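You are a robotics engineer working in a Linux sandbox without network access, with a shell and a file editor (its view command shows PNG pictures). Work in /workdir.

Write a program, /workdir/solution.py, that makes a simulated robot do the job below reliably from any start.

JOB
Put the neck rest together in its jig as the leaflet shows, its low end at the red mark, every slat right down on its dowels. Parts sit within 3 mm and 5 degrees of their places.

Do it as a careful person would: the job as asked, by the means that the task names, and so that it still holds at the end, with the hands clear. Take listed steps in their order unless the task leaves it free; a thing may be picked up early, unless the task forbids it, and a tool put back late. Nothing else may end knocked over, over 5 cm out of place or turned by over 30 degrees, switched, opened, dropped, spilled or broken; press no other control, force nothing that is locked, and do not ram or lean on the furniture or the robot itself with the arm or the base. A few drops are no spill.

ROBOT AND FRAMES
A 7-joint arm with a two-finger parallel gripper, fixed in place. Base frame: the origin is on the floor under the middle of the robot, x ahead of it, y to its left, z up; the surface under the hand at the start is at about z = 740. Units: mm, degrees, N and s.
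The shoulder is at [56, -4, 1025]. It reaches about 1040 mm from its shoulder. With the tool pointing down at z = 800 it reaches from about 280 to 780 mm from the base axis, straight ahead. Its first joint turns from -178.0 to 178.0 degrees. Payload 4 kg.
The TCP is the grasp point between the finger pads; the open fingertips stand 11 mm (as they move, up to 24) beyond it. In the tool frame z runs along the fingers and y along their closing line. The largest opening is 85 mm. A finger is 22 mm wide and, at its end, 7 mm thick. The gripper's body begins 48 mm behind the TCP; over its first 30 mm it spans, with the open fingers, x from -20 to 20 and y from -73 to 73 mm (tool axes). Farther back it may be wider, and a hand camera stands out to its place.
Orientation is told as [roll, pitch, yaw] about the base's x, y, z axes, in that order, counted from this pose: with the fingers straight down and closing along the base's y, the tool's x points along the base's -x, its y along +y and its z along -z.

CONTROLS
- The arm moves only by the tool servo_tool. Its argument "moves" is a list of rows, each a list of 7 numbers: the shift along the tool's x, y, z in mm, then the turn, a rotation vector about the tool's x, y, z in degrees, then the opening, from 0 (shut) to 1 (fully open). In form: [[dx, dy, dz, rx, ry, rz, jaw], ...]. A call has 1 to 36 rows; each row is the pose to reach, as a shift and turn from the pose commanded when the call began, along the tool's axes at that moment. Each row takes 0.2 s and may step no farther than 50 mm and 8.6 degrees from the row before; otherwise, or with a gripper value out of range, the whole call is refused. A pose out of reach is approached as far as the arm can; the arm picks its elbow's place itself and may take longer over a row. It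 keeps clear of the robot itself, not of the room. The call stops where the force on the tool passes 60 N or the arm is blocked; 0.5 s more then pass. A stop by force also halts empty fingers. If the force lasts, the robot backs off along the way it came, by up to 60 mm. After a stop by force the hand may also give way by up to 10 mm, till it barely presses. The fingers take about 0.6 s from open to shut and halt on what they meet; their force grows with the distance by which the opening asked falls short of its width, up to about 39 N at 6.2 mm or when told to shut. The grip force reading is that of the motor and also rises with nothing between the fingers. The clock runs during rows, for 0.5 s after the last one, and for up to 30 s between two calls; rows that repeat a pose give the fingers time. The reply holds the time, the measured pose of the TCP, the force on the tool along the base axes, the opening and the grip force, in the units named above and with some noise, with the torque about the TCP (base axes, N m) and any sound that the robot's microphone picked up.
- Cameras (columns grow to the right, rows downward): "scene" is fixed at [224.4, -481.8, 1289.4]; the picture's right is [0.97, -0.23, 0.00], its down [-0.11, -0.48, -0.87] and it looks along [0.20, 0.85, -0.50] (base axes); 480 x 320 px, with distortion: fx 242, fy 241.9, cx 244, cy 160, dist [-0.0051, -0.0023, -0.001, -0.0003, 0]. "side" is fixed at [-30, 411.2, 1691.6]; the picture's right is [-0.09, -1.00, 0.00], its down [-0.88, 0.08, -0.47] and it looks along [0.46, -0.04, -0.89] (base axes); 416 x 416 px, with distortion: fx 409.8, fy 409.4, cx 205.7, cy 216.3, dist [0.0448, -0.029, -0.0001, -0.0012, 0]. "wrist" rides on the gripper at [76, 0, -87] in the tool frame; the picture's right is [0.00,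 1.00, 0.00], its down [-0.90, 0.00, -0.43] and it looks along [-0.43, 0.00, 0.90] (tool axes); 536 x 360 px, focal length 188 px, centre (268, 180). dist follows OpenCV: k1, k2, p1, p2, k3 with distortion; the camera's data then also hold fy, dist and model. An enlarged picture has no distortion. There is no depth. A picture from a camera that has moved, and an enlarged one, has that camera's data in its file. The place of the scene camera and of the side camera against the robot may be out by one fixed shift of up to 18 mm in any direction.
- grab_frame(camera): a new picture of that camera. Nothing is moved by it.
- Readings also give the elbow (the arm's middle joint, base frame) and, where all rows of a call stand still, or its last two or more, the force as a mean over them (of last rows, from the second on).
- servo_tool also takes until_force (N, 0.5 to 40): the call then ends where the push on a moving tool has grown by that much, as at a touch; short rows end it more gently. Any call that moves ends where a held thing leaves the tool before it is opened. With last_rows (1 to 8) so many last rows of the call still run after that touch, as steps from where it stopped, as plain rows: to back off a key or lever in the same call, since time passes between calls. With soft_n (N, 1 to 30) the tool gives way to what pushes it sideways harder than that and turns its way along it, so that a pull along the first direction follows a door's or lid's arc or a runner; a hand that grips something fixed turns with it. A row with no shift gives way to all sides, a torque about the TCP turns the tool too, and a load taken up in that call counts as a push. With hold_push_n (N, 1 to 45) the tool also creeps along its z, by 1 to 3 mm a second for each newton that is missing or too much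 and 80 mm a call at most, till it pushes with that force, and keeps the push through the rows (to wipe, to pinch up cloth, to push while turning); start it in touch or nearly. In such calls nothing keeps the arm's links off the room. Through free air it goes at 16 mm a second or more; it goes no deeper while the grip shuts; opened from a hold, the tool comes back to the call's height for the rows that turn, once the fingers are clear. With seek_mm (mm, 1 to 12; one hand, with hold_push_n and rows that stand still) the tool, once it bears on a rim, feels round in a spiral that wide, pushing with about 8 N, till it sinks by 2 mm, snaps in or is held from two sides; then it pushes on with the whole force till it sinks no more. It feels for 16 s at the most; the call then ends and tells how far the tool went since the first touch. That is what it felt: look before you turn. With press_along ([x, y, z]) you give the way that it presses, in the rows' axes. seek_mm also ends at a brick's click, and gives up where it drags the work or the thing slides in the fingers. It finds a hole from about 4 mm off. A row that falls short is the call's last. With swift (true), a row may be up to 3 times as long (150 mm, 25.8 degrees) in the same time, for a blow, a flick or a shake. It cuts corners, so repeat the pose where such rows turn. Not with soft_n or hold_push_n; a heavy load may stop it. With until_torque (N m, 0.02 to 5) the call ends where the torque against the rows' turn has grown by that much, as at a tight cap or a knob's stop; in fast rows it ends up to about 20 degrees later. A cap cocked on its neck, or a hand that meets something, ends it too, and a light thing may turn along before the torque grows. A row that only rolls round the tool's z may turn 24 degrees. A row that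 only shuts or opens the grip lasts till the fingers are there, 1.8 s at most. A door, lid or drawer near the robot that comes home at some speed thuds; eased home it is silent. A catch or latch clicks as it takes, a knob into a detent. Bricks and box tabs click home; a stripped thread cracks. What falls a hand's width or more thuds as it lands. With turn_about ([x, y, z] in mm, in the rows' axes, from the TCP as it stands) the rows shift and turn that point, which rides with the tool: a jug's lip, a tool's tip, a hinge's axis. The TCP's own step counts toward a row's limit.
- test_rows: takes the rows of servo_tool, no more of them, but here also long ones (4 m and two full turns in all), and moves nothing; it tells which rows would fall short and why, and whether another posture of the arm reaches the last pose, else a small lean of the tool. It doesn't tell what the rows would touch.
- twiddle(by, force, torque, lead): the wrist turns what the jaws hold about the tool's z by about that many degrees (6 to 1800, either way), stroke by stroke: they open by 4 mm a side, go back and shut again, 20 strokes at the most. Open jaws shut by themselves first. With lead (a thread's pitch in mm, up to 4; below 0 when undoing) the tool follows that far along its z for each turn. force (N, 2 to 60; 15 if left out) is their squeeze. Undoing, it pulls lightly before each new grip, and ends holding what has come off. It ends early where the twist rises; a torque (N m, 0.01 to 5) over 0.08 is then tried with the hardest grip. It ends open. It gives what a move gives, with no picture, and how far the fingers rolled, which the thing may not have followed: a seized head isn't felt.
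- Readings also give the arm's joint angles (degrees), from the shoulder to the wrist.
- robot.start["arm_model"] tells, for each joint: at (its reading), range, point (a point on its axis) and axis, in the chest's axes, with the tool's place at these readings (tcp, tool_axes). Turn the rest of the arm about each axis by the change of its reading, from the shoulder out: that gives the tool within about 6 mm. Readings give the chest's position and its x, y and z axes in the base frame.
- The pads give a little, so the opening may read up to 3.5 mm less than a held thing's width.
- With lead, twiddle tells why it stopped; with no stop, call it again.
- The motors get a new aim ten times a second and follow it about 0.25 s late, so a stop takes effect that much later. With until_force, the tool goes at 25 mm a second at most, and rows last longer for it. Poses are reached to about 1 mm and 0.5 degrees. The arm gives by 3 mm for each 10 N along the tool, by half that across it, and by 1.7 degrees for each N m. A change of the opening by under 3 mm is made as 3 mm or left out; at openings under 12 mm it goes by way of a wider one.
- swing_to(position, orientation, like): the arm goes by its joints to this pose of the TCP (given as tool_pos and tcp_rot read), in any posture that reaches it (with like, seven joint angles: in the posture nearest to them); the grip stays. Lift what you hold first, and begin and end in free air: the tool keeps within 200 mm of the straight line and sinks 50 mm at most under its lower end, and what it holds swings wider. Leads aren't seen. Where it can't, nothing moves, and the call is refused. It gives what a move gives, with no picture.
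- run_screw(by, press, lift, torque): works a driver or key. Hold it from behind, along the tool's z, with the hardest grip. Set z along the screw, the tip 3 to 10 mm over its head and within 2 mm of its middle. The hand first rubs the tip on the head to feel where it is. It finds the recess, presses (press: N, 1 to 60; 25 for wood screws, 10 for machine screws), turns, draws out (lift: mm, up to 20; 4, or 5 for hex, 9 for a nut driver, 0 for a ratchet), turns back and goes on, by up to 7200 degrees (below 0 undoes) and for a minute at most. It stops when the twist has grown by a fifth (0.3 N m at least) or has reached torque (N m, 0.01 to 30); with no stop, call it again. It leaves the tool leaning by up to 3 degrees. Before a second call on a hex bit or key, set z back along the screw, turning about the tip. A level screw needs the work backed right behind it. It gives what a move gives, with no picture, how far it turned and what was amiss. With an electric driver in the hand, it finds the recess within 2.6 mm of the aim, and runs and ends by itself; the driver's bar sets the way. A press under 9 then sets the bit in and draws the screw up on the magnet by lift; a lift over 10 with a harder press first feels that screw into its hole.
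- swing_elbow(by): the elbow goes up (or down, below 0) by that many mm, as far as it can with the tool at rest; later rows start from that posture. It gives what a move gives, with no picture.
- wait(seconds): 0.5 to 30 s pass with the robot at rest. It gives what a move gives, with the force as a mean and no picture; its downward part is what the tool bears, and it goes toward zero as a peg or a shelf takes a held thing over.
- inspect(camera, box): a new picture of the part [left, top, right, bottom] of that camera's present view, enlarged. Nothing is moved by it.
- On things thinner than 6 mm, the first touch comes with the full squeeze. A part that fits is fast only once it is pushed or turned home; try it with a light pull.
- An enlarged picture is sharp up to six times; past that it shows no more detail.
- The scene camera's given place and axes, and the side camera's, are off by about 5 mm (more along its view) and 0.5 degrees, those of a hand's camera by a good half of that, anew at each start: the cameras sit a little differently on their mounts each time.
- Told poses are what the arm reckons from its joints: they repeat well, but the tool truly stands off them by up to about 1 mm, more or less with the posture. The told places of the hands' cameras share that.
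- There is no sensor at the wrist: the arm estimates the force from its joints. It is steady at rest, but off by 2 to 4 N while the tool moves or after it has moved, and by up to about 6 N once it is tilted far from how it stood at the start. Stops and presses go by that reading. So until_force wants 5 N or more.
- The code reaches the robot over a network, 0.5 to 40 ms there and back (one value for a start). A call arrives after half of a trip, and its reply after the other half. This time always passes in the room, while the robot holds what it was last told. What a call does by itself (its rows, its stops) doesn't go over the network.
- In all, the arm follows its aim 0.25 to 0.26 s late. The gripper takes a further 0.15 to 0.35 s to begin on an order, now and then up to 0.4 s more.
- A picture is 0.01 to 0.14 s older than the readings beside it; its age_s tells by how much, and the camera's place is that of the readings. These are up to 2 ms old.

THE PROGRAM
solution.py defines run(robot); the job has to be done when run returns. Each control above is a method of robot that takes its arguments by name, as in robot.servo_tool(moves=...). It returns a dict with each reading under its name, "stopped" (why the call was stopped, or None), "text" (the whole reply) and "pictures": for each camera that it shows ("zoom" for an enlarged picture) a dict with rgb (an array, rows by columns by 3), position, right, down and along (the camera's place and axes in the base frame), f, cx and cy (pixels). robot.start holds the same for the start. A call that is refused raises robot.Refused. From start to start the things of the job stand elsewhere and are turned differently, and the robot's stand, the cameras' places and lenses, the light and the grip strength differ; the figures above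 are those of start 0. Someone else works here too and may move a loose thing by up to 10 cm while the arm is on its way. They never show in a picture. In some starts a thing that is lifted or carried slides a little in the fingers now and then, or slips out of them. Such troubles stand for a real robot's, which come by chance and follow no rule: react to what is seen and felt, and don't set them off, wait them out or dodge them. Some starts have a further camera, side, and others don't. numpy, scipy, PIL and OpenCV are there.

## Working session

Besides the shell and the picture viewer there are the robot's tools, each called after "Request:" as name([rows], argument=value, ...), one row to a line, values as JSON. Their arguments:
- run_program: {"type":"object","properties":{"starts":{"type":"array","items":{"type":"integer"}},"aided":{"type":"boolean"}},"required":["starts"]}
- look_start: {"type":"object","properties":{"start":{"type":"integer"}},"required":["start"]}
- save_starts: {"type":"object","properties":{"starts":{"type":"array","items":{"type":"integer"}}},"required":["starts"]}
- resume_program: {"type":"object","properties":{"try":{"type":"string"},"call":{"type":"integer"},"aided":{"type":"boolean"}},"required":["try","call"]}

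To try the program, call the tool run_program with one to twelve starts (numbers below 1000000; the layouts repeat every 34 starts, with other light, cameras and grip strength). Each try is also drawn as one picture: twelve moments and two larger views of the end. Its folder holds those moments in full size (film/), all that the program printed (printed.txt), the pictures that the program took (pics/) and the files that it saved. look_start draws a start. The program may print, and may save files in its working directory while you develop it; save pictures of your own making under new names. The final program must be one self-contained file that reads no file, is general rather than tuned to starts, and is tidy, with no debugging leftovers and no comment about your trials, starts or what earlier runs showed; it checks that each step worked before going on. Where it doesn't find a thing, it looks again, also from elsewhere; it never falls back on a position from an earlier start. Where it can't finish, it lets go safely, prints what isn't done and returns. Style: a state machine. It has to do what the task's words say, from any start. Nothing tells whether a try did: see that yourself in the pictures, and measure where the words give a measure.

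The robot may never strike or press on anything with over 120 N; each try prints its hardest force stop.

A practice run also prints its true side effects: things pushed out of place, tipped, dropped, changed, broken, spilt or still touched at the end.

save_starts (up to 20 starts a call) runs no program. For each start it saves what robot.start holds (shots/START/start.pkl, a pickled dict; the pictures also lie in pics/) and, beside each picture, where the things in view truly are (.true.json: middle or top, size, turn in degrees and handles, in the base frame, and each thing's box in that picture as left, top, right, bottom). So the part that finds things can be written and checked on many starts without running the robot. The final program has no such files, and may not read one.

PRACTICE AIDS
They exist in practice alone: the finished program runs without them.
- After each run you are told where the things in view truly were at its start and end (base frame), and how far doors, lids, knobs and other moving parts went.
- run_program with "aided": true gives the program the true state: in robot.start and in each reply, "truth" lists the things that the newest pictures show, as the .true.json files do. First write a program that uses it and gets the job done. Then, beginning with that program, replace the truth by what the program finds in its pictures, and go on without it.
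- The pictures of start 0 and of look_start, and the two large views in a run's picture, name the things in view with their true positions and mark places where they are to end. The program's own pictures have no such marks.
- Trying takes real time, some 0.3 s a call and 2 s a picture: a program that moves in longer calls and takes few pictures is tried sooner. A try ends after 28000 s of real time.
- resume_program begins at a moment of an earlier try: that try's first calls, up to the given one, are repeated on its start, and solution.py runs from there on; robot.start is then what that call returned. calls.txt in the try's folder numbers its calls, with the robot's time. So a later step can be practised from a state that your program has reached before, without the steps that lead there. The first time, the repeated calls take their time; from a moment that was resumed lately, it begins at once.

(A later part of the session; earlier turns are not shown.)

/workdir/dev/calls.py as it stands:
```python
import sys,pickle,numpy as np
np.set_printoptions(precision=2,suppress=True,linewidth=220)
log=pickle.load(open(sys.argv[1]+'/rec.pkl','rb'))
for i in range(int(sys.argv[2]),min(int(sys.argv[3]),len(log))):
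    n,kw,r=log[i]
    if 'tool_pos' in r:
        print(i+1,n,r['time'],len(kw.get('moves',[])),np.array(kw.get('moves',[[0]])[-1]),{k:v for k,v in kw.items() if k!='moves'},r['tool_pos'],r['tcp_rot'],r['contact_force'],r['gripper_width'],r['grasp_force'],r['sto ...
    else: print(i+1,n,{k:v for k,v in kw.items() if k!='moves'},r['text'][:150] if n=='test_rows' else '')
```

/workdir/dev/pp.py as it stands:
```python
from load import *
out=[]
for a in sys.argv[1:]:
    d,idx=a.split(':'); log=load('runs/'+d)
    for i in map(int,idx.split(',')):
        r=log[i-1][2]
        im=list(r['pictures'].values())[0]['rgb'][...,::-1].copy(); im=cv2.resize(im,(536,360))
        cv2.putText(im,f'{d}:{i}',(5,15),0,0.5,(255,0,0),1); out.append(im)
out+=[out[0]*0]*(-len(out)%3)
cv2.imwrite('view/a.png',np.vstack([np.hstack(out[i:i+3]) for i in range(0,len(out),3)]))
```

```bash
cd /workdir && grep -v "elbow \[" runs/018_start19/debug.txt | cut -c1-210 | head -75; echo; grep -v "elbow \[" runs/018_start23/debug.txt | cut -c1-210 | head -90
```

```text
[19] jig0 [441.74 300.58 752.21] 45.01 [ 1.77 -1.83  3.23  0.22  0.04  0.  ] [0.67 0.66] [57.9, 22.0, 28.6, 117.1, -21.9, 35.6, 30.4]
[22] jig [441.72 300.57 751.29] 45.01 [ 1.79 -2.08  4.1   0.23  0.04 -0.  ] [0.67 0.66]
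[22] DROP STEPS {0, 1, 2, 3}
[30] survey [('pale', [-3.0, 284.0, -12.0]), ('dark', [35.0, 356.0, -12.0]), ('stretcher', [21.0, 177.0, -12.0]), ('stretcher', [-23.0, 230.0, -12.0]), ('cheek', [-28.0, 398.0, -12.0]), ('cheek', [-37.0, 476.0,
[30] == step 0 stretcher [331.61 440.45 739.29] roll 0.0 hand [-4.19  0.   33.66] [ 0.17 -0.   -0.98] 26.0 3.18 True 0 0
[32] approach [-0.36 -1.07  0.    0.    0.    0.11] 0.32 [73.9, 27.6, 19.9, 101.5, -11.1, 42.7, -1.5]
[34] approach [-0.15  0.46 -0.   -0.    0.   -0.05] 0.36 [70.0, 39.0, 16.0, 102.9, -16.6, 30.3, 3.8]
[35] down [-0.29 -0.51 -0.52  0.02 -0.   -0.13] 25.9
[36] shut 15.9 32.7 [-0.27 -0.51 -0.61  0.02 -0.   -0.13]
[37] taken [ 0.11  0.42 -0.    0.    0.   -0.06] 0.41
[37] HELD stretcher [331.46 439.66 753.29] 48.31 0.37
[37]    truth notched stretcher in part [ 0.61 -0.18  0.71] in tool [ 0.72  0.18 -0.59] 48.0 0
[40] FORCED DROP 15 21 15.9 [455.94 370.3  776.3 ]
[40] TROUBLE insert forced drop time: 79.2 | tool_pos: [452.0, 372.4, 810.5] | tcp_rot: [0.0, 10.1, 156.3] | contact_force: [-0.6, 1.5, 0.2] | mean force: [-0.48, 1.4, 0.24] | moment: [-0.5, 0.11, -0.08] | grip
[40] put down at [ 15. 180. -12.] 0.0 0.0
[43] in hand [-0.01 -0.   -5.39] 0.07 [ 1.93 -0.05 -7.94  0.02  2.37 -0.14] 0.11 15.9
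[43] HELD stretcher [324.37 438.39 773.87] 45.29 0.47
[43]    truth notched stretcher in part [-17.44   0.1  -13.95] in tool [-19.6   -0.13  10.72] 45.0 2
[44] set [-0.69  0.28 14.48  0.18  0.28  0.13] [59.4, 40.2, -1.4, 103.6, 7.2, 27.0, -21.3]
[44] HELD stretcher [324.41 438.16 767.77] 45.14 0.49
[44]    truth notched stretcher in part [-18.71   0.18 -13.86] in tool [-20.83  -0.2   10.41] 45.0 0
[54]    confirm 0.54 0.31 1.2
[54] review stretcher [325.01 438.43 752.5 ] [ 2.36  0.23 -0.   -0.   -0.   -0.09]
[54]    confirm 0.67 0.55 0.48
[54] review stretcher [262.76 447.4  752.5 ] [ 0.31 -0.97  0.   -0.   -0.   -0.02]
[54]    confirm 0.63 0.74 1.51
[54] review pale [239.1  499.15 746.79] [ 0.57 -0.82  0.   -0.   -0.    0.05]
[54]    confirm 0.65 0.67 2.01
[54] review dark [214.92 576.92 746.79] [ 0.07  0.04  0.   -0.   -0.   -0.19]
[54] survey [('pale', [-2.0, 283.0, -12.0]), ('dark', [35.0, 356.0, -12.0]), ('stretcher', [17.0, 180.0, -12.0]), ('stretcher', [-22.0, 229.0, -12.0]), ('cheek', [-28.0, 398.0, -12.0]), ('cheek', [-37.0, 476.0,
[54] == step 0 stretcher [326.52 440.26 739.29] roll -0.0 hand [-4.19  0.   33.66] [ 0.17 -0.   -0.98] 26.0 3.24 True 0 0
[56] approach [-19.89   0.15  -0.     0.     0.     0.03] 0.2 [58.8, 27.0, -3.4, 101.1, 6.4, 42.6, -21.2]
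[58] approach [-1.88 -0.26 -0.   -0.    0.    0.33] 0.35 [59.8, 36.8, -1.7, 106.5, 8.2, 27.4, -23.2]
[60] down [ 0.38  0.01  0.01  0.12 -0.1  -0.12] 25.9
[61] shut 15.9 32.7 [ 0.38  0.01  0.01  0.12 -0.1  -0.12]
[62] taken [-0.06 -0.22 -0.   -0.    0.   -0.12] 0.38
[62] HELD stretcher [311.42 424.68 753.2 ] 45.2 0.11
[62]    truth notched stretcher in part [ 0.64 -0.18  0.8 ] in tool [ 0.76  0.18 -0.68] 45.0 0
[65] in hand [-0.   -0.   -0.15] 0.41 [ 0.84 -0.09 -0.99  0.04  0.72 -0.  ] 0.47 15.9
[65] HELD stretcher [490.7  349.15 796.7 ] -44.9 0.16
[65]    truth notched stretcher in part [0.32 0.11 0.3 ] in tool [ 0.37 -0.11 -0.24] -45.0 0
[68] insert True [-0.39 -0.1   3.82  0.   -0.21 -0.01] [-0.3, 1.5, 1.8] [59.5, 50.6, 26.0, 83.5, -13.0, 49.1, -78.7]
[69] jiggled [-0.02  0.1  -0.39  0.   -0.01 -0.21] [-2.7, -0.4, 9.9] None
[70] in hand [ 0.   -0.    0.12] 0.4 [0.05 0.01 1.41 0.02 1.09 0.3 ] 0.52 15.9
[70] HELD stretcher [491.49 349.93 766.31] -44.9 1.39
[70]    truth notched stretcher in part [ 0.32  0.41 -0.3 ] in tool [ 0.26 -0.41  0.36] -45.0 0
[74] pressed -0.12
[77] in place stretcher [ 0.12  0.48 -0.    0.    0.   -0.1 ] 0.52
[77] == step 1 stretcher [263.67 446.97 739.29] roll -0.0 hand [-4.19  0.   33.66] [ 0.17 -0.   -0.98] 26.0 3.29 True 0 0
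[79] approach [-0.42  0.39 -0.    0.   -0.    0.16] 0.39 [69.9, 24.3, 1.5, 105.7, 4.7, 40.6, -24.5]
[81] approach [ 0.05 -0.37 -0.   -0.    0.    0.1 ] 0.38 [69.9, 36.4, 3.0, 107.5, 3.8, 26.7, -23.5]
[82] down [ 0.63 -0.43  0.15  0.01  0.1  -0.06] 25.9
[83] shut 15.9 33.2 [ 0.66 -0.43 -0.04 -0.08  0.1   0.43]
[84] taken [-0.25  0.61 -0.    0.    0.   -0.3 ] 0.44
[84] HELD stretcher [263.15 446.55 753.24] 47.11 0.28
[84]    truth notched stretcher in part [0.23 0.42 0.76] in tool [ 0.36 -0.42 -0.7 ] 47.0 0
[87] FORCED DROP 3 21 0.0 [267.55 440.75 766.53]
[87] TROUBLE insert forced drop time: 164.6 | tool_pos: [265.1, 438.8, 800.4] | tcp_rot: [0.0, 9.9, -135.6] | contact_force: [0.6, 0.9, 1.1] | mean force: [0.58, 0.92, 0.97] | moment: [-0.38, 0.37, 0.02] | grip
[95]    confirm 0.18 0.14 29.13
[95] review stretcher [267.59 440.79 779.74] False
[95]    confirm 0.66 0.54 1.37
[95] astray stretcher [258.53 448.56 747.29] 41.79 -90.0 sunk -0.0 sil [0.98] [0.37 0.37 0.37 0.37 0.37 0.37]
[95] rediscover stretcher [(array([249.73, 458.41, 747.29]), -89.99999999048195, (0.6599134767829259, 0.5433844916055244))]
[95]    confirm 0.71 0.62 4.08
[95] review pale [240.07 498.91 746.79] [-0.01  1.3  -2.78  1.13  0.41  0.19]
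[95]    confirm 0.65 0.62 1.59
[95] review dark [214.94 577.   746.79] [ 0.17 -0.55 -0.    0.    0.   -0.14]
[95]    confirm 0.56 0.52 1.96
[95] review cheek [152.31 573.61 775.44] [ 0.09 -0.79  0.   -0.   -0.   -0.01]
[95] survey [('pale', [-2.0, 284.0, -15.0]), ('dark', [35.0, 355.0, -12.0]), ('cheek', [-28.0, 397.0, -12.0]), ('cheek', [-37.0, 476.0, -12.0]), ('dark', [-31.0, -383.0, -12.0]), ('pale', [-10.0, -248.0, -12.0]
[95] == step 1 stretcher [258.53 448.56 747.29] roll -90.0 hand [-117.75  -20.32   35.97] [ 0.    0.91 -0.42] 18.5 18.9 False -90 0
[97] approach [ 0.37  0.    0.42 -0.    0.17  0.  ] 0.29 [96.9, 41.1, 5.4, 83.3, 12.6, 75.7, 34.1]
[99] approach [ 0.51  0.    1.15 -0.   -1.03  0.  ] 0.3 [93.5, 45.7, 5.4, 96.3, 15.4, 57.8, 32.1]
[101] TROUBLE take a finger came down on something time: 205.5 | tool_pos: [147.6, 396.9, 770.9] | tcp_rot: [-0.3, -24.9, -47.3] | contact_force: [-0.1, 0.9, -0.6] | moment: [-0.34, -0.05, 0.1] | gripper_width:
[110]    confirm 0.66 0.62 1.63

[19] jig0 [442.34 299.87 753.18] 45.09 [ 1.36  0.84  1.95  0.03  0.07 -0.  ] [0.68 0.66] [1.8, 28.8, -46.8, 115.1, 33.7, 38.3, -23.4]
[22] jig [442.32 299.84 752.32] 45.09 [ 1.37  0.6   2.75  0.03  0.06 -0.  ] [0.68 0.66]
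[22] DROP STEPS {0, 1, 2, 3}
[31] survey [('pale', [-31.0, 286.0, -12.0]), ('dark', [-5.0, 341.0, -12.0]), ('stretcher', [-5.0, 186.0, -12.0]), ('stretcher', [9.0, 240.0, -12.0]), ('cheek', [100.0, 395.0, -12.0]), ('cheek', [62.0, 465.0, -
[31] == step 0 stretcher [306.97 428.15 740.32] roll -0.0 hand [-4.19  0.   33.66] [ 0.17 -0.   -0.98] 26.0 3.25 True 0 0
[33] approach [-0.02  0.06 -0.    0.    0.    0.1 ] 0.32 [60.2, 24.6, -3.5, 105.5, 6.9, 40.5, -22.1]
[35] approach [ 0.14  0.27 -0.    0.    0.    0.04] 0.33 [60.5, 36.5, -1.8, 106.9, 8.6, 27.2, -23.2]
[38] down [-0.3  -0.31  0.22 -0.07  0.   -0.15] 26.1
[39] shut 15.9 36.4 [-0.21 -0.24  0.14 -0.07  0.1  -0.15]
[40] taken [ 0.11 -0.26 -0.   -0.    0.    0.  ] 0.31
[40] HELD stretcher [307.38 429.08 754.3 ] 45.82 0.0
[40]    truth notched stretcher in part [-1.04 -0.48 -0.3 ] in tool [-1.07  0.48  0.12] 46.0 0
[43] FORCED DROP 18 20 0.0 [485.26 351.51 780.96]
[43] TROUBLE insert forced drop time: 85.3 | tool_pos: [481.7, 355.0, 814.5] | tcp_rot: [0.1, 9.7, 138.0] | contact_force: [0.9, -0.1, -1.8] | mean force: [0.88, 0.07, -1.46] | moment: [-0.11, 0.05, 0.08] | gri
[51]    confirm 0.39 0.26 44.11
[51] review stretcher [485.3  351.45 794.18] False
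[51]    confirm 0.72 0.68 22.43
[51] astray stretcher [476.09 357.34 770.09] -43.18 -90.16 sunk -0.88 sil [0.98] [0.49 0.49 0.49 0.49 0.49 0.49]
[51] rediscover stretcher [(array([485.13, 366.97, 770.05]), -90.1560269929187, (0.717258708506052, 0.684814693715177))]
[51]    confirm 0.69 0.72 2.32
[51] review pale [576.24 173.13 747.82] [ 0.29  0.54  0.    0.   -0.   -0.06]
[51]    confirm 0.63 0.55 1.65
[51] review stretcher [278.71 476.24 753.53] [-0.24 -0.55 -0.    0.    0.    0.03]
[51]    confirm 0.72 0.74 2.37
[51] review pale [617.9  114.28 747.82] [ 0.39  0.31  0.   -0.   -0.   -0.05]
[51]    confirm 0.62 0.77 2.94
[51] review pale [217.94 479.73 747.82] [-0.77 -0.91  0.   -0.    0.   -0.01]
[51] survey [('pale', [-32.0, 285.0, -12.0]), ('dark', [-5.0, 341.0, -12.0]), ('stretcher', [9.0, 240.0, -12.0]), ('cheek', [100.0, 395.0, -12.0]), ('cheek', [62.0, 465.0, -12.0]), ('dark', [-1.0, -367.0, -12.0
[51] == step 0 stretcher [476.09 357.34 770.09] roll -90.16 hand [ -7.28 -19.8   14.  ] [ 0.31  0.95 -0.  ] 38.0 31.41 False -90 -90
[54] approach [-0.74 -0.   -0.35  0.   -0.08 -0.  ] 0.34 [71.7, 44.2, 31.2, 73.4, -2.9, 67.5, -89.7]
[56] approach [-0.18 -0.   -0.11 -0.    0.15  0.  ] 0.34 [67.1, 50.6, 29.2, 80.7, -5.0, 53.2, -87.8]
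[58] down [-0.24 -0.38 -0.18  0.1   0.3  -0.1 ] 36.9
[59] shut 27.9 35.7 [-0.21 -0.38 -0.28  0.1   0.3  -0.1 ]
[60] taken [ 0.6   0.   -0.05  0.   -0.06 -0.  ] 0.16
[60] HELD stretcher [484.99 368.08 769.89] -43.28 90.12
[60]    truth notched stretcher in part [ 0.06 -0.11 -0.05] in tool [ 0.09  0.05 -0.08] -43.0 91
[61] TROUBLE take the part slipped out of the fingers time: 132.3 | tool_pos: [479.9, 373.1, 806.1] | tcp_rot: [0.1, 18.6, 136.9] | contact_force: [-0.2, 1.0, -4.1] | mean force: [0.06, 0.77, -3.98] | moment: [
[69]    confirm 0.71 0.56 24.91
[69] review stretcher [484.95 367.2  785.99] [ 1.1  13.26 -0.8   0.47 -0.61  0.09]
[69]    confirm 0.7 0.74 1.75
[69] review pale [576.14 173.74 747.82] [ 0.1   0.09  0.    0.   -0.   -0.02]
[69]    confirm 0.61 0.55 2.41
[69] review stretcher [278.96 475.69 753.53] [ 0.04  0.12 -0.   -0.    0.   -0.  ]
[69]    confirm 0.73 0.75 2.05
[69] review pale [617.95 114.78 747.82] [-0.21  0.13  0.    0.    0.   -0.03]
[69]    confirm 0.69 0.82 4.49
[69] review pale [218.02 478.54 747.82] [ 0.58  3.43 -4.02  0.81  0.11  0.17]
[69] survey [('pale', [-31.0, 288.0, -16.0]), ('dark', [-5.0, 341.0, -12.0]), ('stretcher', [9.0, 240.0, -12.0]), ('cheek', [100.0, 395.0, -12.0]), ('cheek', [62.0, 465.0, -12.0]), ('dark', [-1.0, -367.0, -12.0
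[69] == step 0 stretcher [476.16 356.19 772.76] roll -89.65 hand [  7.28 -19.8   14.  ] [-0.31  0.95 -0.  ] 38.0 31.62 False -90 -90
[71] approach [ 0.79  0.    0.37 -0.    0.02 -0.  ] 0.21 [13.0, 49.0, -30.2, 64.3, 4.9, 75.0, 101.2]
[73] approach [ 0.28  0.    0.43  0.   -0.31  0.  ] 0.26 [16.0, 54.1, -29.2, 74.0, 6.7, 59.4, 98.9]
[75] down [ 0.1  -0.37 -0.12  0.02 -0.06 -0.15] 36.9
[76] shut 27.9 35.8 [ 0.19 -0.29 -0.19 -0.13 -0.07  0.32]
[77] taken [-0.46 -0.    0.12  0.   -0.11  0.  ] 0.13
[77] HELD stretcher [487.35 366.72 772.66] -42.44 89.62
[77]    truth notched stretcher in part [-1.93  2.65 -1.39] in tool [ 1.01 -1.4   3.11] -43.0 90
[78] put down at [-163.21    0.     -4.  ] -90.0 -90.0
[79] TROUBLE put_down the part slipped out of the fingers time: 166.8 | tool_pos: [355.1, 203.0, 802.7] | tcp_rot: [0.0, 18.0, -44.4] | contact_force: [1.7, 1.1, -1.3] | moment: [-0.15, 0.22, 0.23] | gripper_wi
[89]    confirm 0.31 0.23 35.07
[89] review stretcher [350.01 207.93 782.48] False
[89]    confirm 0.67 0.57 1.8
[89] astray stretcher [333.85 208.59 748.32] 135.57 90.0 sunk -0.0 sil [0.97] [0.39 0.39 0.39 0.39 0.39 0.39]
[89] rediscover stretcher [(array([343.09, 218.03, 748.32]), 90.00000001385533, (0.6707440811175424, 0.5686445091403395))]
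[89] survey [('pale', [-31.0, 288.0, -16.0]), ('dark', [-5.0, 341.0, -12.0]), ('stretcher', [9.0, 240.0, -12.0]), ('cheek', [100.0, 395.0, -12.0]), ('cheek', [62.0, 465.0, -12.0]), ('dark', [-1.0, -367.0, -12.0
[89] contorted [123.1, -34.3, 92.9, 98.0, 14.2, 79.5, 56.6]
[92] straightened [46.2, 23.8, 15.4, 75.5, -7.5, 81.5, 55.8] None
[92] == step 0 stretcher [333.85 208.59 748.32] roll 90.0 hand [117.75  19.87  38.65] [ 0.   -0.82 -0.57] 22.5 18.17 False 90 0
[94] approach [ 0.28 -0.   -0.06 -0.   -0.21  0.  ] 0.3 [59.5, 56.6, 18.5, 59.2, -14.7, 101.5, 3.2]
[96] approach [-0.2  -0.    0.51 -0.    0.12  0.  ] 0.32 [62.4, 55.2, 18.1, 81.8, -15.7, 81.1, 6.0]
[97] TROUBLE take a finger came down on something time: 221.8 | tool_pos: [276.5, 318.3, 772.1] | tcp_rot: [0.2, -35.1, -134.5] | contact_force: [-0.6, 1.7, -0.9] | moment: [-0.27, -0.13, 0.5] | gripper_width: 
[106]    confirm 0.66 0.58 2.57
[106] review stretcher [343.36 218.39 748.32] [-0.36  0.   -0.62  0.   -0.03 -0.  ]
[106] survey [('pale', [-31.0, 288.0, -16.0]), ('dark', [-5.0, 341.0, -12.0]), ('stretcher', [9.0, 240.0, -12.0]), ('cheek', [100.0, 395.0, -12.0]), ('cheek', [62.0, 465.0, -12.0]), ('dark', [-1.0, -367.0, -12.
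[106] contorted [125.9, -40.2, 86.7, 97.9, 20.1, 81.5, 49.0]
[109] straightened [45.4, 23.5, 13.3, 75.8, -6.1, 80.7, 56.6] None
[109] == step 0 stretcher [333.92 208.27 748.32] roll 90.0 hand [117.75  20.32  35.97] [ 0.   -0.91 -0.42] 18.5 18.17 False 90 0
[111] approach [ 0.68 -0.    0.85  0.   -0.31  0.  ] 0.24 [62.1, 45.0, 18.8, 76.2, -13.8, 86.2, 3.7]
[113] approach [-0.22 -0.    0.29 -0.    0.46  0.  ] 0.31 [63.8, 47.8, 17.5, 92.7, -15.5, 67.2, 5.6]
[117] TROUBLE take a finger came down on something time: 265.9 | tool_pos: [274.6, 316.4, 773.6] | tcp_rot: [0.2, -24.9, -134.5] | contact_force: [0.2, -0.2, -1.0] | moment: [-0.16, 0.04, 0.37] | gripper_width:
[126]    confirm 0.66 0.59 2.51
[126] review stretcher [343.64 218.84 748.32] [-0.23  0.   -1.02 -0.   -0.   -0.  ]
[126] survey [('pale', [-31.0, 288.0, -16.0]), ('dark', [-5.0, 341.0, -12.0]), ('stretcher', [9.0, 240.0, -12.0]), ('cheek', [100.0, 395.0, -12.0]), ('cheek', [62.0, 465.0, -12.0]), ('dark', [-1.0, -367.0, -12.
[126] contorted [126.1, -39.1, 87.8, 97.7, 19.3, 81.3, 49.9]
[129] straightened [46.3, 23.8, 14.9, 75.5, -6.8, 81.5, 57.3] None
[129] == step 0 stretcher [333.84 208.51 748.32] roll 90.0 hand [117.75  20.15  33.72] [ 0.   -0.95 -0.31] 18.5 19.94 False 90 0
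[131] approach [ 0.34 -0.    1.36  0.   -0.69  0.  ] 0.3 [64.5, 37.4, 18.5, 87.3, -12.0, 75.2, 2.6]
[133] approach [-0.16 -0.   -0.26 -0.    0.95 -0.  ] 0.32 [64.2, 43.3, 16.5, 100.0, -15.3, 57.4, 5.4]
[137] TROUBLE take a finger came down on something time: 308.7 | tool_pos: [272.3, 315.1, 772.9] | tcp_rot: [0.2, -17.8, -134.0] | contact_force: [0.2, 0.3, -0.1] | moment: [-0.15, 0.07, 0.09] | gripper_width: 
[146]    confirm 0.67 0.6 2.03
[146] review stretcher [343.68 218.91 748.32] [-0.31  0.   -0.91  0.   -0.3  -0.  ]
```

```bash
cd /workdir && grep -v "elbow \[" runs/018_start19/debug.txt | cut -c1-210 | awk '/\[101\] TROUB/,0' | head -24; python3 dev/calls.py runs/018_start23 56 64; python3 dev/calls.py runs/018_start23 74 99 j | cut -c1-250; python3 dev/pp.py 018_start23:56,60,77,96,113,133
```

```text
[101] TROUBLE take a finger came down on something time: 205.5 | tool_pos: [147.6, 396.9, 770.9] | tcp_rot: [-0.3, -24.9, -47.3] | contact_force: [-0.1, 0.9, -0.6] | moment: [-0.34, -0.05, 0.1] | gripper_width:
[110]    confirm 0.66 0.62 1.63
[110] review stretcher [249.19 460.03 747.29] [-0.93 -0.   -1.47 -0.    0.85 -0.  ]
[110]    confirm 0.74 0.72 1.8
[110] review pale [239.35 499.81 744.01] [-0.35 -0.    2.78 -1.12 -0.43 -1.45]
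[110]    confirm 0.68 0.69 1.93
[110] review dark [215.45 576.73 746.79] [-0.7   0.49  0.    0.   -0.    0.11]
[110]    confirm 0.59 0.55 1.28
[110] review cheek [152.93 573.12 775.44] [ 0.15  0.24 -0.    0.   -0.   -0.02]
[110] survey [('pale', [-3.0, 284.0, -12.0]), ('dark', [35.0, 356.0, -12.0]), ('cheek', [-28.0, 397.0, -12.0]), ('cheek', [-37.0, 476.0, -12.0]), ('dark', [-31.0, -383.0, -12.0]), ('pale', [-10.0, -248.0, -12.0
[110] == step 1 stretcher [258.45 448.6  747.29] roll -90.0 hand [-117.75  -20.32   35.97] [ 0.    0.91 -0.42] 22.5 18.1 False -90 0
[113] approach [ 0.18  0.   -0.19 -0.   -0.16  0.  ] 0.43 [99.3, 41.2, 9.4, 83.2, 10.1, 75.6, -143.3]
[115] approach [ 0.    0.    0.13 -0.   -0.03  0.  ] 0.27 [96.5, 45.9, 10.4, 96.5, 11.4, 57.2, -143.7]
[116] down [ 0.08 -0.29 -0.4  -0.05  0.    0.54] 22.9
[117] shut 14.8 32.9 [ 0.09 -0.36 -0.28 -0.05 -0.1   0.54]
[118] taken [-0.14 -0.   -0.13 -0.   -0.   -0.  ] 0.4
[118] HELD stretcher [249.06 458.81 747.36] 42.03 89.95
[118]    truth notched stretcher in part [ 0.83 -0.64 -0.49] in tool [ 0.71 -0.83 -0.38] 42.0 90
[119] TROUBLE put_down there is no free spot for the part time: 245.4 | tool_pos: [147.5, 396.5, 783.8] | tcp_rot: [-0.1, 24.9, 131.4] | contact_force: [-0.4, 0.9, -1.0] | mean force: [-0.35, 0.89, -0.86] | mom
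[119] TROUBLE put_down there is no free spot for the part time: 245.4 | tool_pos: [147.5, 396.5, 783.8] | tcp_rot: [-0.1, 24.9, 131.4] | contact_force: [-0.4, 0.9, -1.0] | mean force: [-0.35, 0.89, -0.86] | mom
[119] TROUBLE put_down there is no free spot for the part time: 245.4 | tool_pos: [147.5, 396.5, 783.8] | tcp_rot: [-0.1, 24.9, 131.4] | contact_force: [-0.4, 0.9, -1.0] | mean force: [-0.35, 0.89, -0.86] | mom
[119] TROUBLE put_down there is no free spot for the part time: 245.4 | tool_pos: [147.5, 396.5, 783.8] | tcp_rot: [-0.1, 24.9, 131.4] | contact_force: [-0.4, 0.9, -1.0] | mean force: [-0.35, 0.89, -0.86] | mom
[119] TROUBLE put_down there is no free spot for the part time: 245.4 | tool_pos: [147.5, 396.5, 783.8] | tcp_rot: [-0.1, 24.9, 131.4] | contact_force: [-0.4, 0.9, -1.0] | mean force: [-0.35, 0.89, -0.86] | mom
[119] TROUBLE put_down there is no free spot for the part time: 245.4 | tool_pos: [147.5, 396.5, 783.8] | tcp_rot: [-0.1, 24.9, 131.4] | contact_force: [-0.4, 0.9, -1.0] | mean force: [-0.35, 0.89, -0.86] | mom
57 servo_tool 127.4 3 [-0.32 -0.91 -0.01  0.07  0.2  -0.09  0.45] {} [479.7, 373.4, 815.9] [0.2, 18.1, 136.7] [0.2, -0.2, -1.4] 36.9 0.0 None
58 servo_tool 129.5 8 [-8.04  0.5  24.83  0.07  0.2  -0.09  0.45] {'until_force': 9} [479.4, 373.4, 789.9] [0.1, 18.6, 136.9] [-0.1, 1.3, -2.9] 36.9 0.0 None
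59 servo_tool 131.2 4 [0. 0. 0. 0. 0. 0. 0.] {} [479.4, 373.4, 790.0] [0.1, 18.6, 136.9] [0.2, 1.3, -2.7] 27.9 35.7 None
60 inspect {'camera': 'wrist', 'box': [108, 0, 429, 216]} 
61 servo_tool 132.3 4 [  5.1    0.   -15.16   0.     0.     0.     0.  ] {} [479.9, 373.1, 806.1] [0.1, 18.6, 136.9] [-0.2, 1.0, -4.1] 0.0 28.7 stopped in row 4: the held thing left the tool; the commanded pose is now the measured one
62 servo_tool 134.1 6 [ 12.76   0.   -37.91   0.     0.     0.     0.  ] {} [480.2, 373.2, 846.3] [0.1, 18.6, 136.9] [1.0, -0.8, -2.6] 0.0 29.3 None
63 servo_tool 139.0 22 [  67.32   80.27 -202.48   21.53   -6.12  -81.2     0.47] {} [425.2, 315.2, 1060.2] [-0.1, 11.1, -139.2] [2.0, -0.1, -2.0] 39.9 0.0 None
64 inspect {'camera': 'wrist', 'box': [106, 0, 435, 221]} 
75 servo_tool 160.2 8 [-8.38 -0.3  24.13  0.08  0.06  0.15  0.45] {'until_force': 9} [491.9, 361.2, 792.8] [0.4, 17.8, -42.1] [1.6, 0.2, -2.7] 36.9 0.1 None [16.1, 56.4, -28.8, 74.7, 7.5, 56.8, 99.6]
76 servo_tool 162.0 4 [0. 0. 0. 0. 0. 0. 0.] {} [491.9, 361.3, 792.9] [0.4, 17.8, -42.6] [2.1, 1.0, -2.7] 27.9 35.8 None [16.0, 56.3, -28.7, 75.0, 7.4, 56.5, 99.3]
77 inspect {'camera': 'wrist', 'box': [106, 0, 427, 216]} 
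78 servo_tool 163.3 4 [  4.89   0.   -15.23   0.     0.    -0.     0.  ] {} [492.4, 361.2, 809.2] [0.5, 17.8, -42.6] [2.3, 1.3, -2.1] 27.9 35.2 None [15.9, 55.0, -29.1, 74.3, 7.1, 58.4, 99.0]
79 servo_tool 166.8 18 [ -11.71 -229.37   15.93   -0.29    0.07    2.47    0.  ] {} [355.1, 203.0, 802.7] [0.0, 18.0, -44.4] [1.7, 1.1, -1.3] 0.0 28.9 stopped in row 14: the held thing left the tool; the commanded pose is now the measured one [-2.5, 
80 servo_tool 168.6 6 [ 12.36   0.   -38.04   0.     0.     0.     0.  ] {} [355.1, 202.7, 843.1] [-0.1, 18.0, -44.3] [1.0, -0.7, -3.9] 0.0 28.7 None [-4.6, 34.5, -35.5, 114.2, 3.3, 42.7, 106.3]
81 swing_elbow 170.1 0 [0] {'by': 200} [354.9, 202.8, 843.1] [-0.1, 18.0, -44.4] [-0.4, 0.8, -2.5] 0.0 28.7 None [10.4, 30.1, -13.7, 114.8, -14.1, 43.9, 123.8]
82 servo_tool 175.4 24 [  70.28   26.1  -209.46   -8.67  -19.38   95.42    0.47] {} [372.3, 222.8, 1064.2] [0.0, -7.7, -139.5] [2.1, -0.8, -2.9] 39.9 0.0 None [39.3, 15.9, 4.8, 84.8, -0.6, 86.9, 6.0]
83 servo_tool 177.1 6 [ 0.64 -0.79 -4.77  0.71 -1.3   4.83  0.47] {} [372.1, 224.6, 1068.7] [0.0, -8.7, -144.4] [1.1, -0.1, -2.3] 39.9 0.0 None [39.5, 16.7, 5.5, 83.0, -1.4, 89.1, 1.6]
84 inspect {'camera': 'wrist', 'box': [119, 0, 441, 216]} 
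85 servo_tool 181.6 20 [ -50.63 -121.62   33.12  -13.52   20.     53.61    0.47] {} [256.3, 291.4, 1043.9] [10.5, 17.8, 164.6] [2.0, -1.1, -1.0] 39.9 0.0 None [70.8, 12.7, -1.0, 96.1, 18.4, 81.8, -93.2]
86 inspect {'camera': 'wrist', 'box': [86, 0, 407, 216]} 
87 servo_tool 186.4 21 [159.03 123.36  75.04  42.08   2.06 -86.87   0.47] {} [381.5, 116.3, 1042.3] [-8.1, 18.0, -105.9] [0.5, 1.3, -2.9] 39.9 0.0 None [114.3, -26.3, 88.1, 106.1, 7.9, 69.1, 47.9]
88 servo_tool 188.5 8 [-16.73  22.17 -10.05   6.11  -2.16 -11.94   0.47] {} [398.5, 92.4, 1044.4] [-10.1, 17.7, -93.1] [2.9, 1.2, -3.4] 39.9 0.1 None [123.1, -34.3, 92.9, 98.0, 14.2, 79.5, 56.6]
89 inspect {'camera': 'wrist', 'box': [114, 0, 435, 216]} 
90 swing_elbow 203.1 0 [0] {'by': 200} [398.9, 92.9, 1044.1] [-10.1, 17.6, -93.1] [1.1, 0.5, -1.0] 39.9 0.0 None [142.7, -15.0, 137.1, 97.6, -8.7, 79.2, 85.4]
91 servo_tool 205.8 12 [201.69  41.37  48.86 -10.02 -17.55   1.55   0.47] {} [441.1, 292.3, 1052.5] [-0.6, 0.8, -93.1] [1.5, -1.3, -2.4] 39.9 0.0 None [175.3, -46.4, 93.2, 76.7, 45.9, 96.2, 13.3]
92 swing_to 212.2 0 [0] {'position': [441.1, 292.3, 1052.5], 'orientation': [-0.6, 0.8, -93.1], 'like': [np.float64(37.47617956136138), 20, 0, 90, 0, 70, np.float64(49.42382043863864)]} [441.7, 291.9, 1052.4] [-0.7, 1.0, -93.2] [1.6, 0.4, -2.1] 39.9 
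93 servo_tool 217.3 20 [  70.44 -114.78  180.39   11.6   -34.16   40.26    0.26] {} [328.8, 371.1, 874.2] [0.1, -35.1, -134.5] [0.9, 1.9, -1.8] 22.8 0.0 None [59.5, 56.6, 18.5, 59.2, -14.7, 101.5, 3.2]
94 inspect {'camera': 'wrist', 'box': [250, 84, 467, 230]} 
95 servo_tool 219.8 9 [-12.41  -0.63 110.18   0.18   0.1    0.11   0.26] {} [277.3, 319.0, 791.4] [0.2, -35.1, -134.5] [-1.1, 0.4, 0.2] 22.8 0.0 None [62.4, 55.2, 18.1, 81.8, -15.7, 81.1, 6.0]
96 inspect {'camera': 'wrist', 'box': [237, 82, 536, 283]} 
97 servo_tool 221.8 7 [13.36 -0.17 18.98  0.21  0.1   0.02  0.26] {'until_force': 9} [276.5, 318.3, 772.1] [0.2, -35.1, -134.5] [-0.6, 1.7, -0.9] 22.8 0.1 stopped in row 7: the force on the tool changed by as much as was asked; the commanded pose now
98 servo_tool 223.3 4 [0.   0.   0.   0.   0.   0.   0.36] {} [276.6, 318.3, 772.2] [0.2, -35.1, -134.5] [-0.1, 2.1, -0.5] 30.9 0.1 None [62.2, 57.0, 17.5, 82.0, -16.0, 79.0, 6.1]
99 servo_tool 225.0 6 [-23.    -0.   -32.73   0.     0.     0.     0.36] {} [276.7, 319.1, 812.5] [0.2, -35.1, -134.5] [-0.7, -0.3, -2.4] 30.9 0.1 None [62.3, 53.1, 17.7, 81.5, -14.8, 83.2, 5.2]
```

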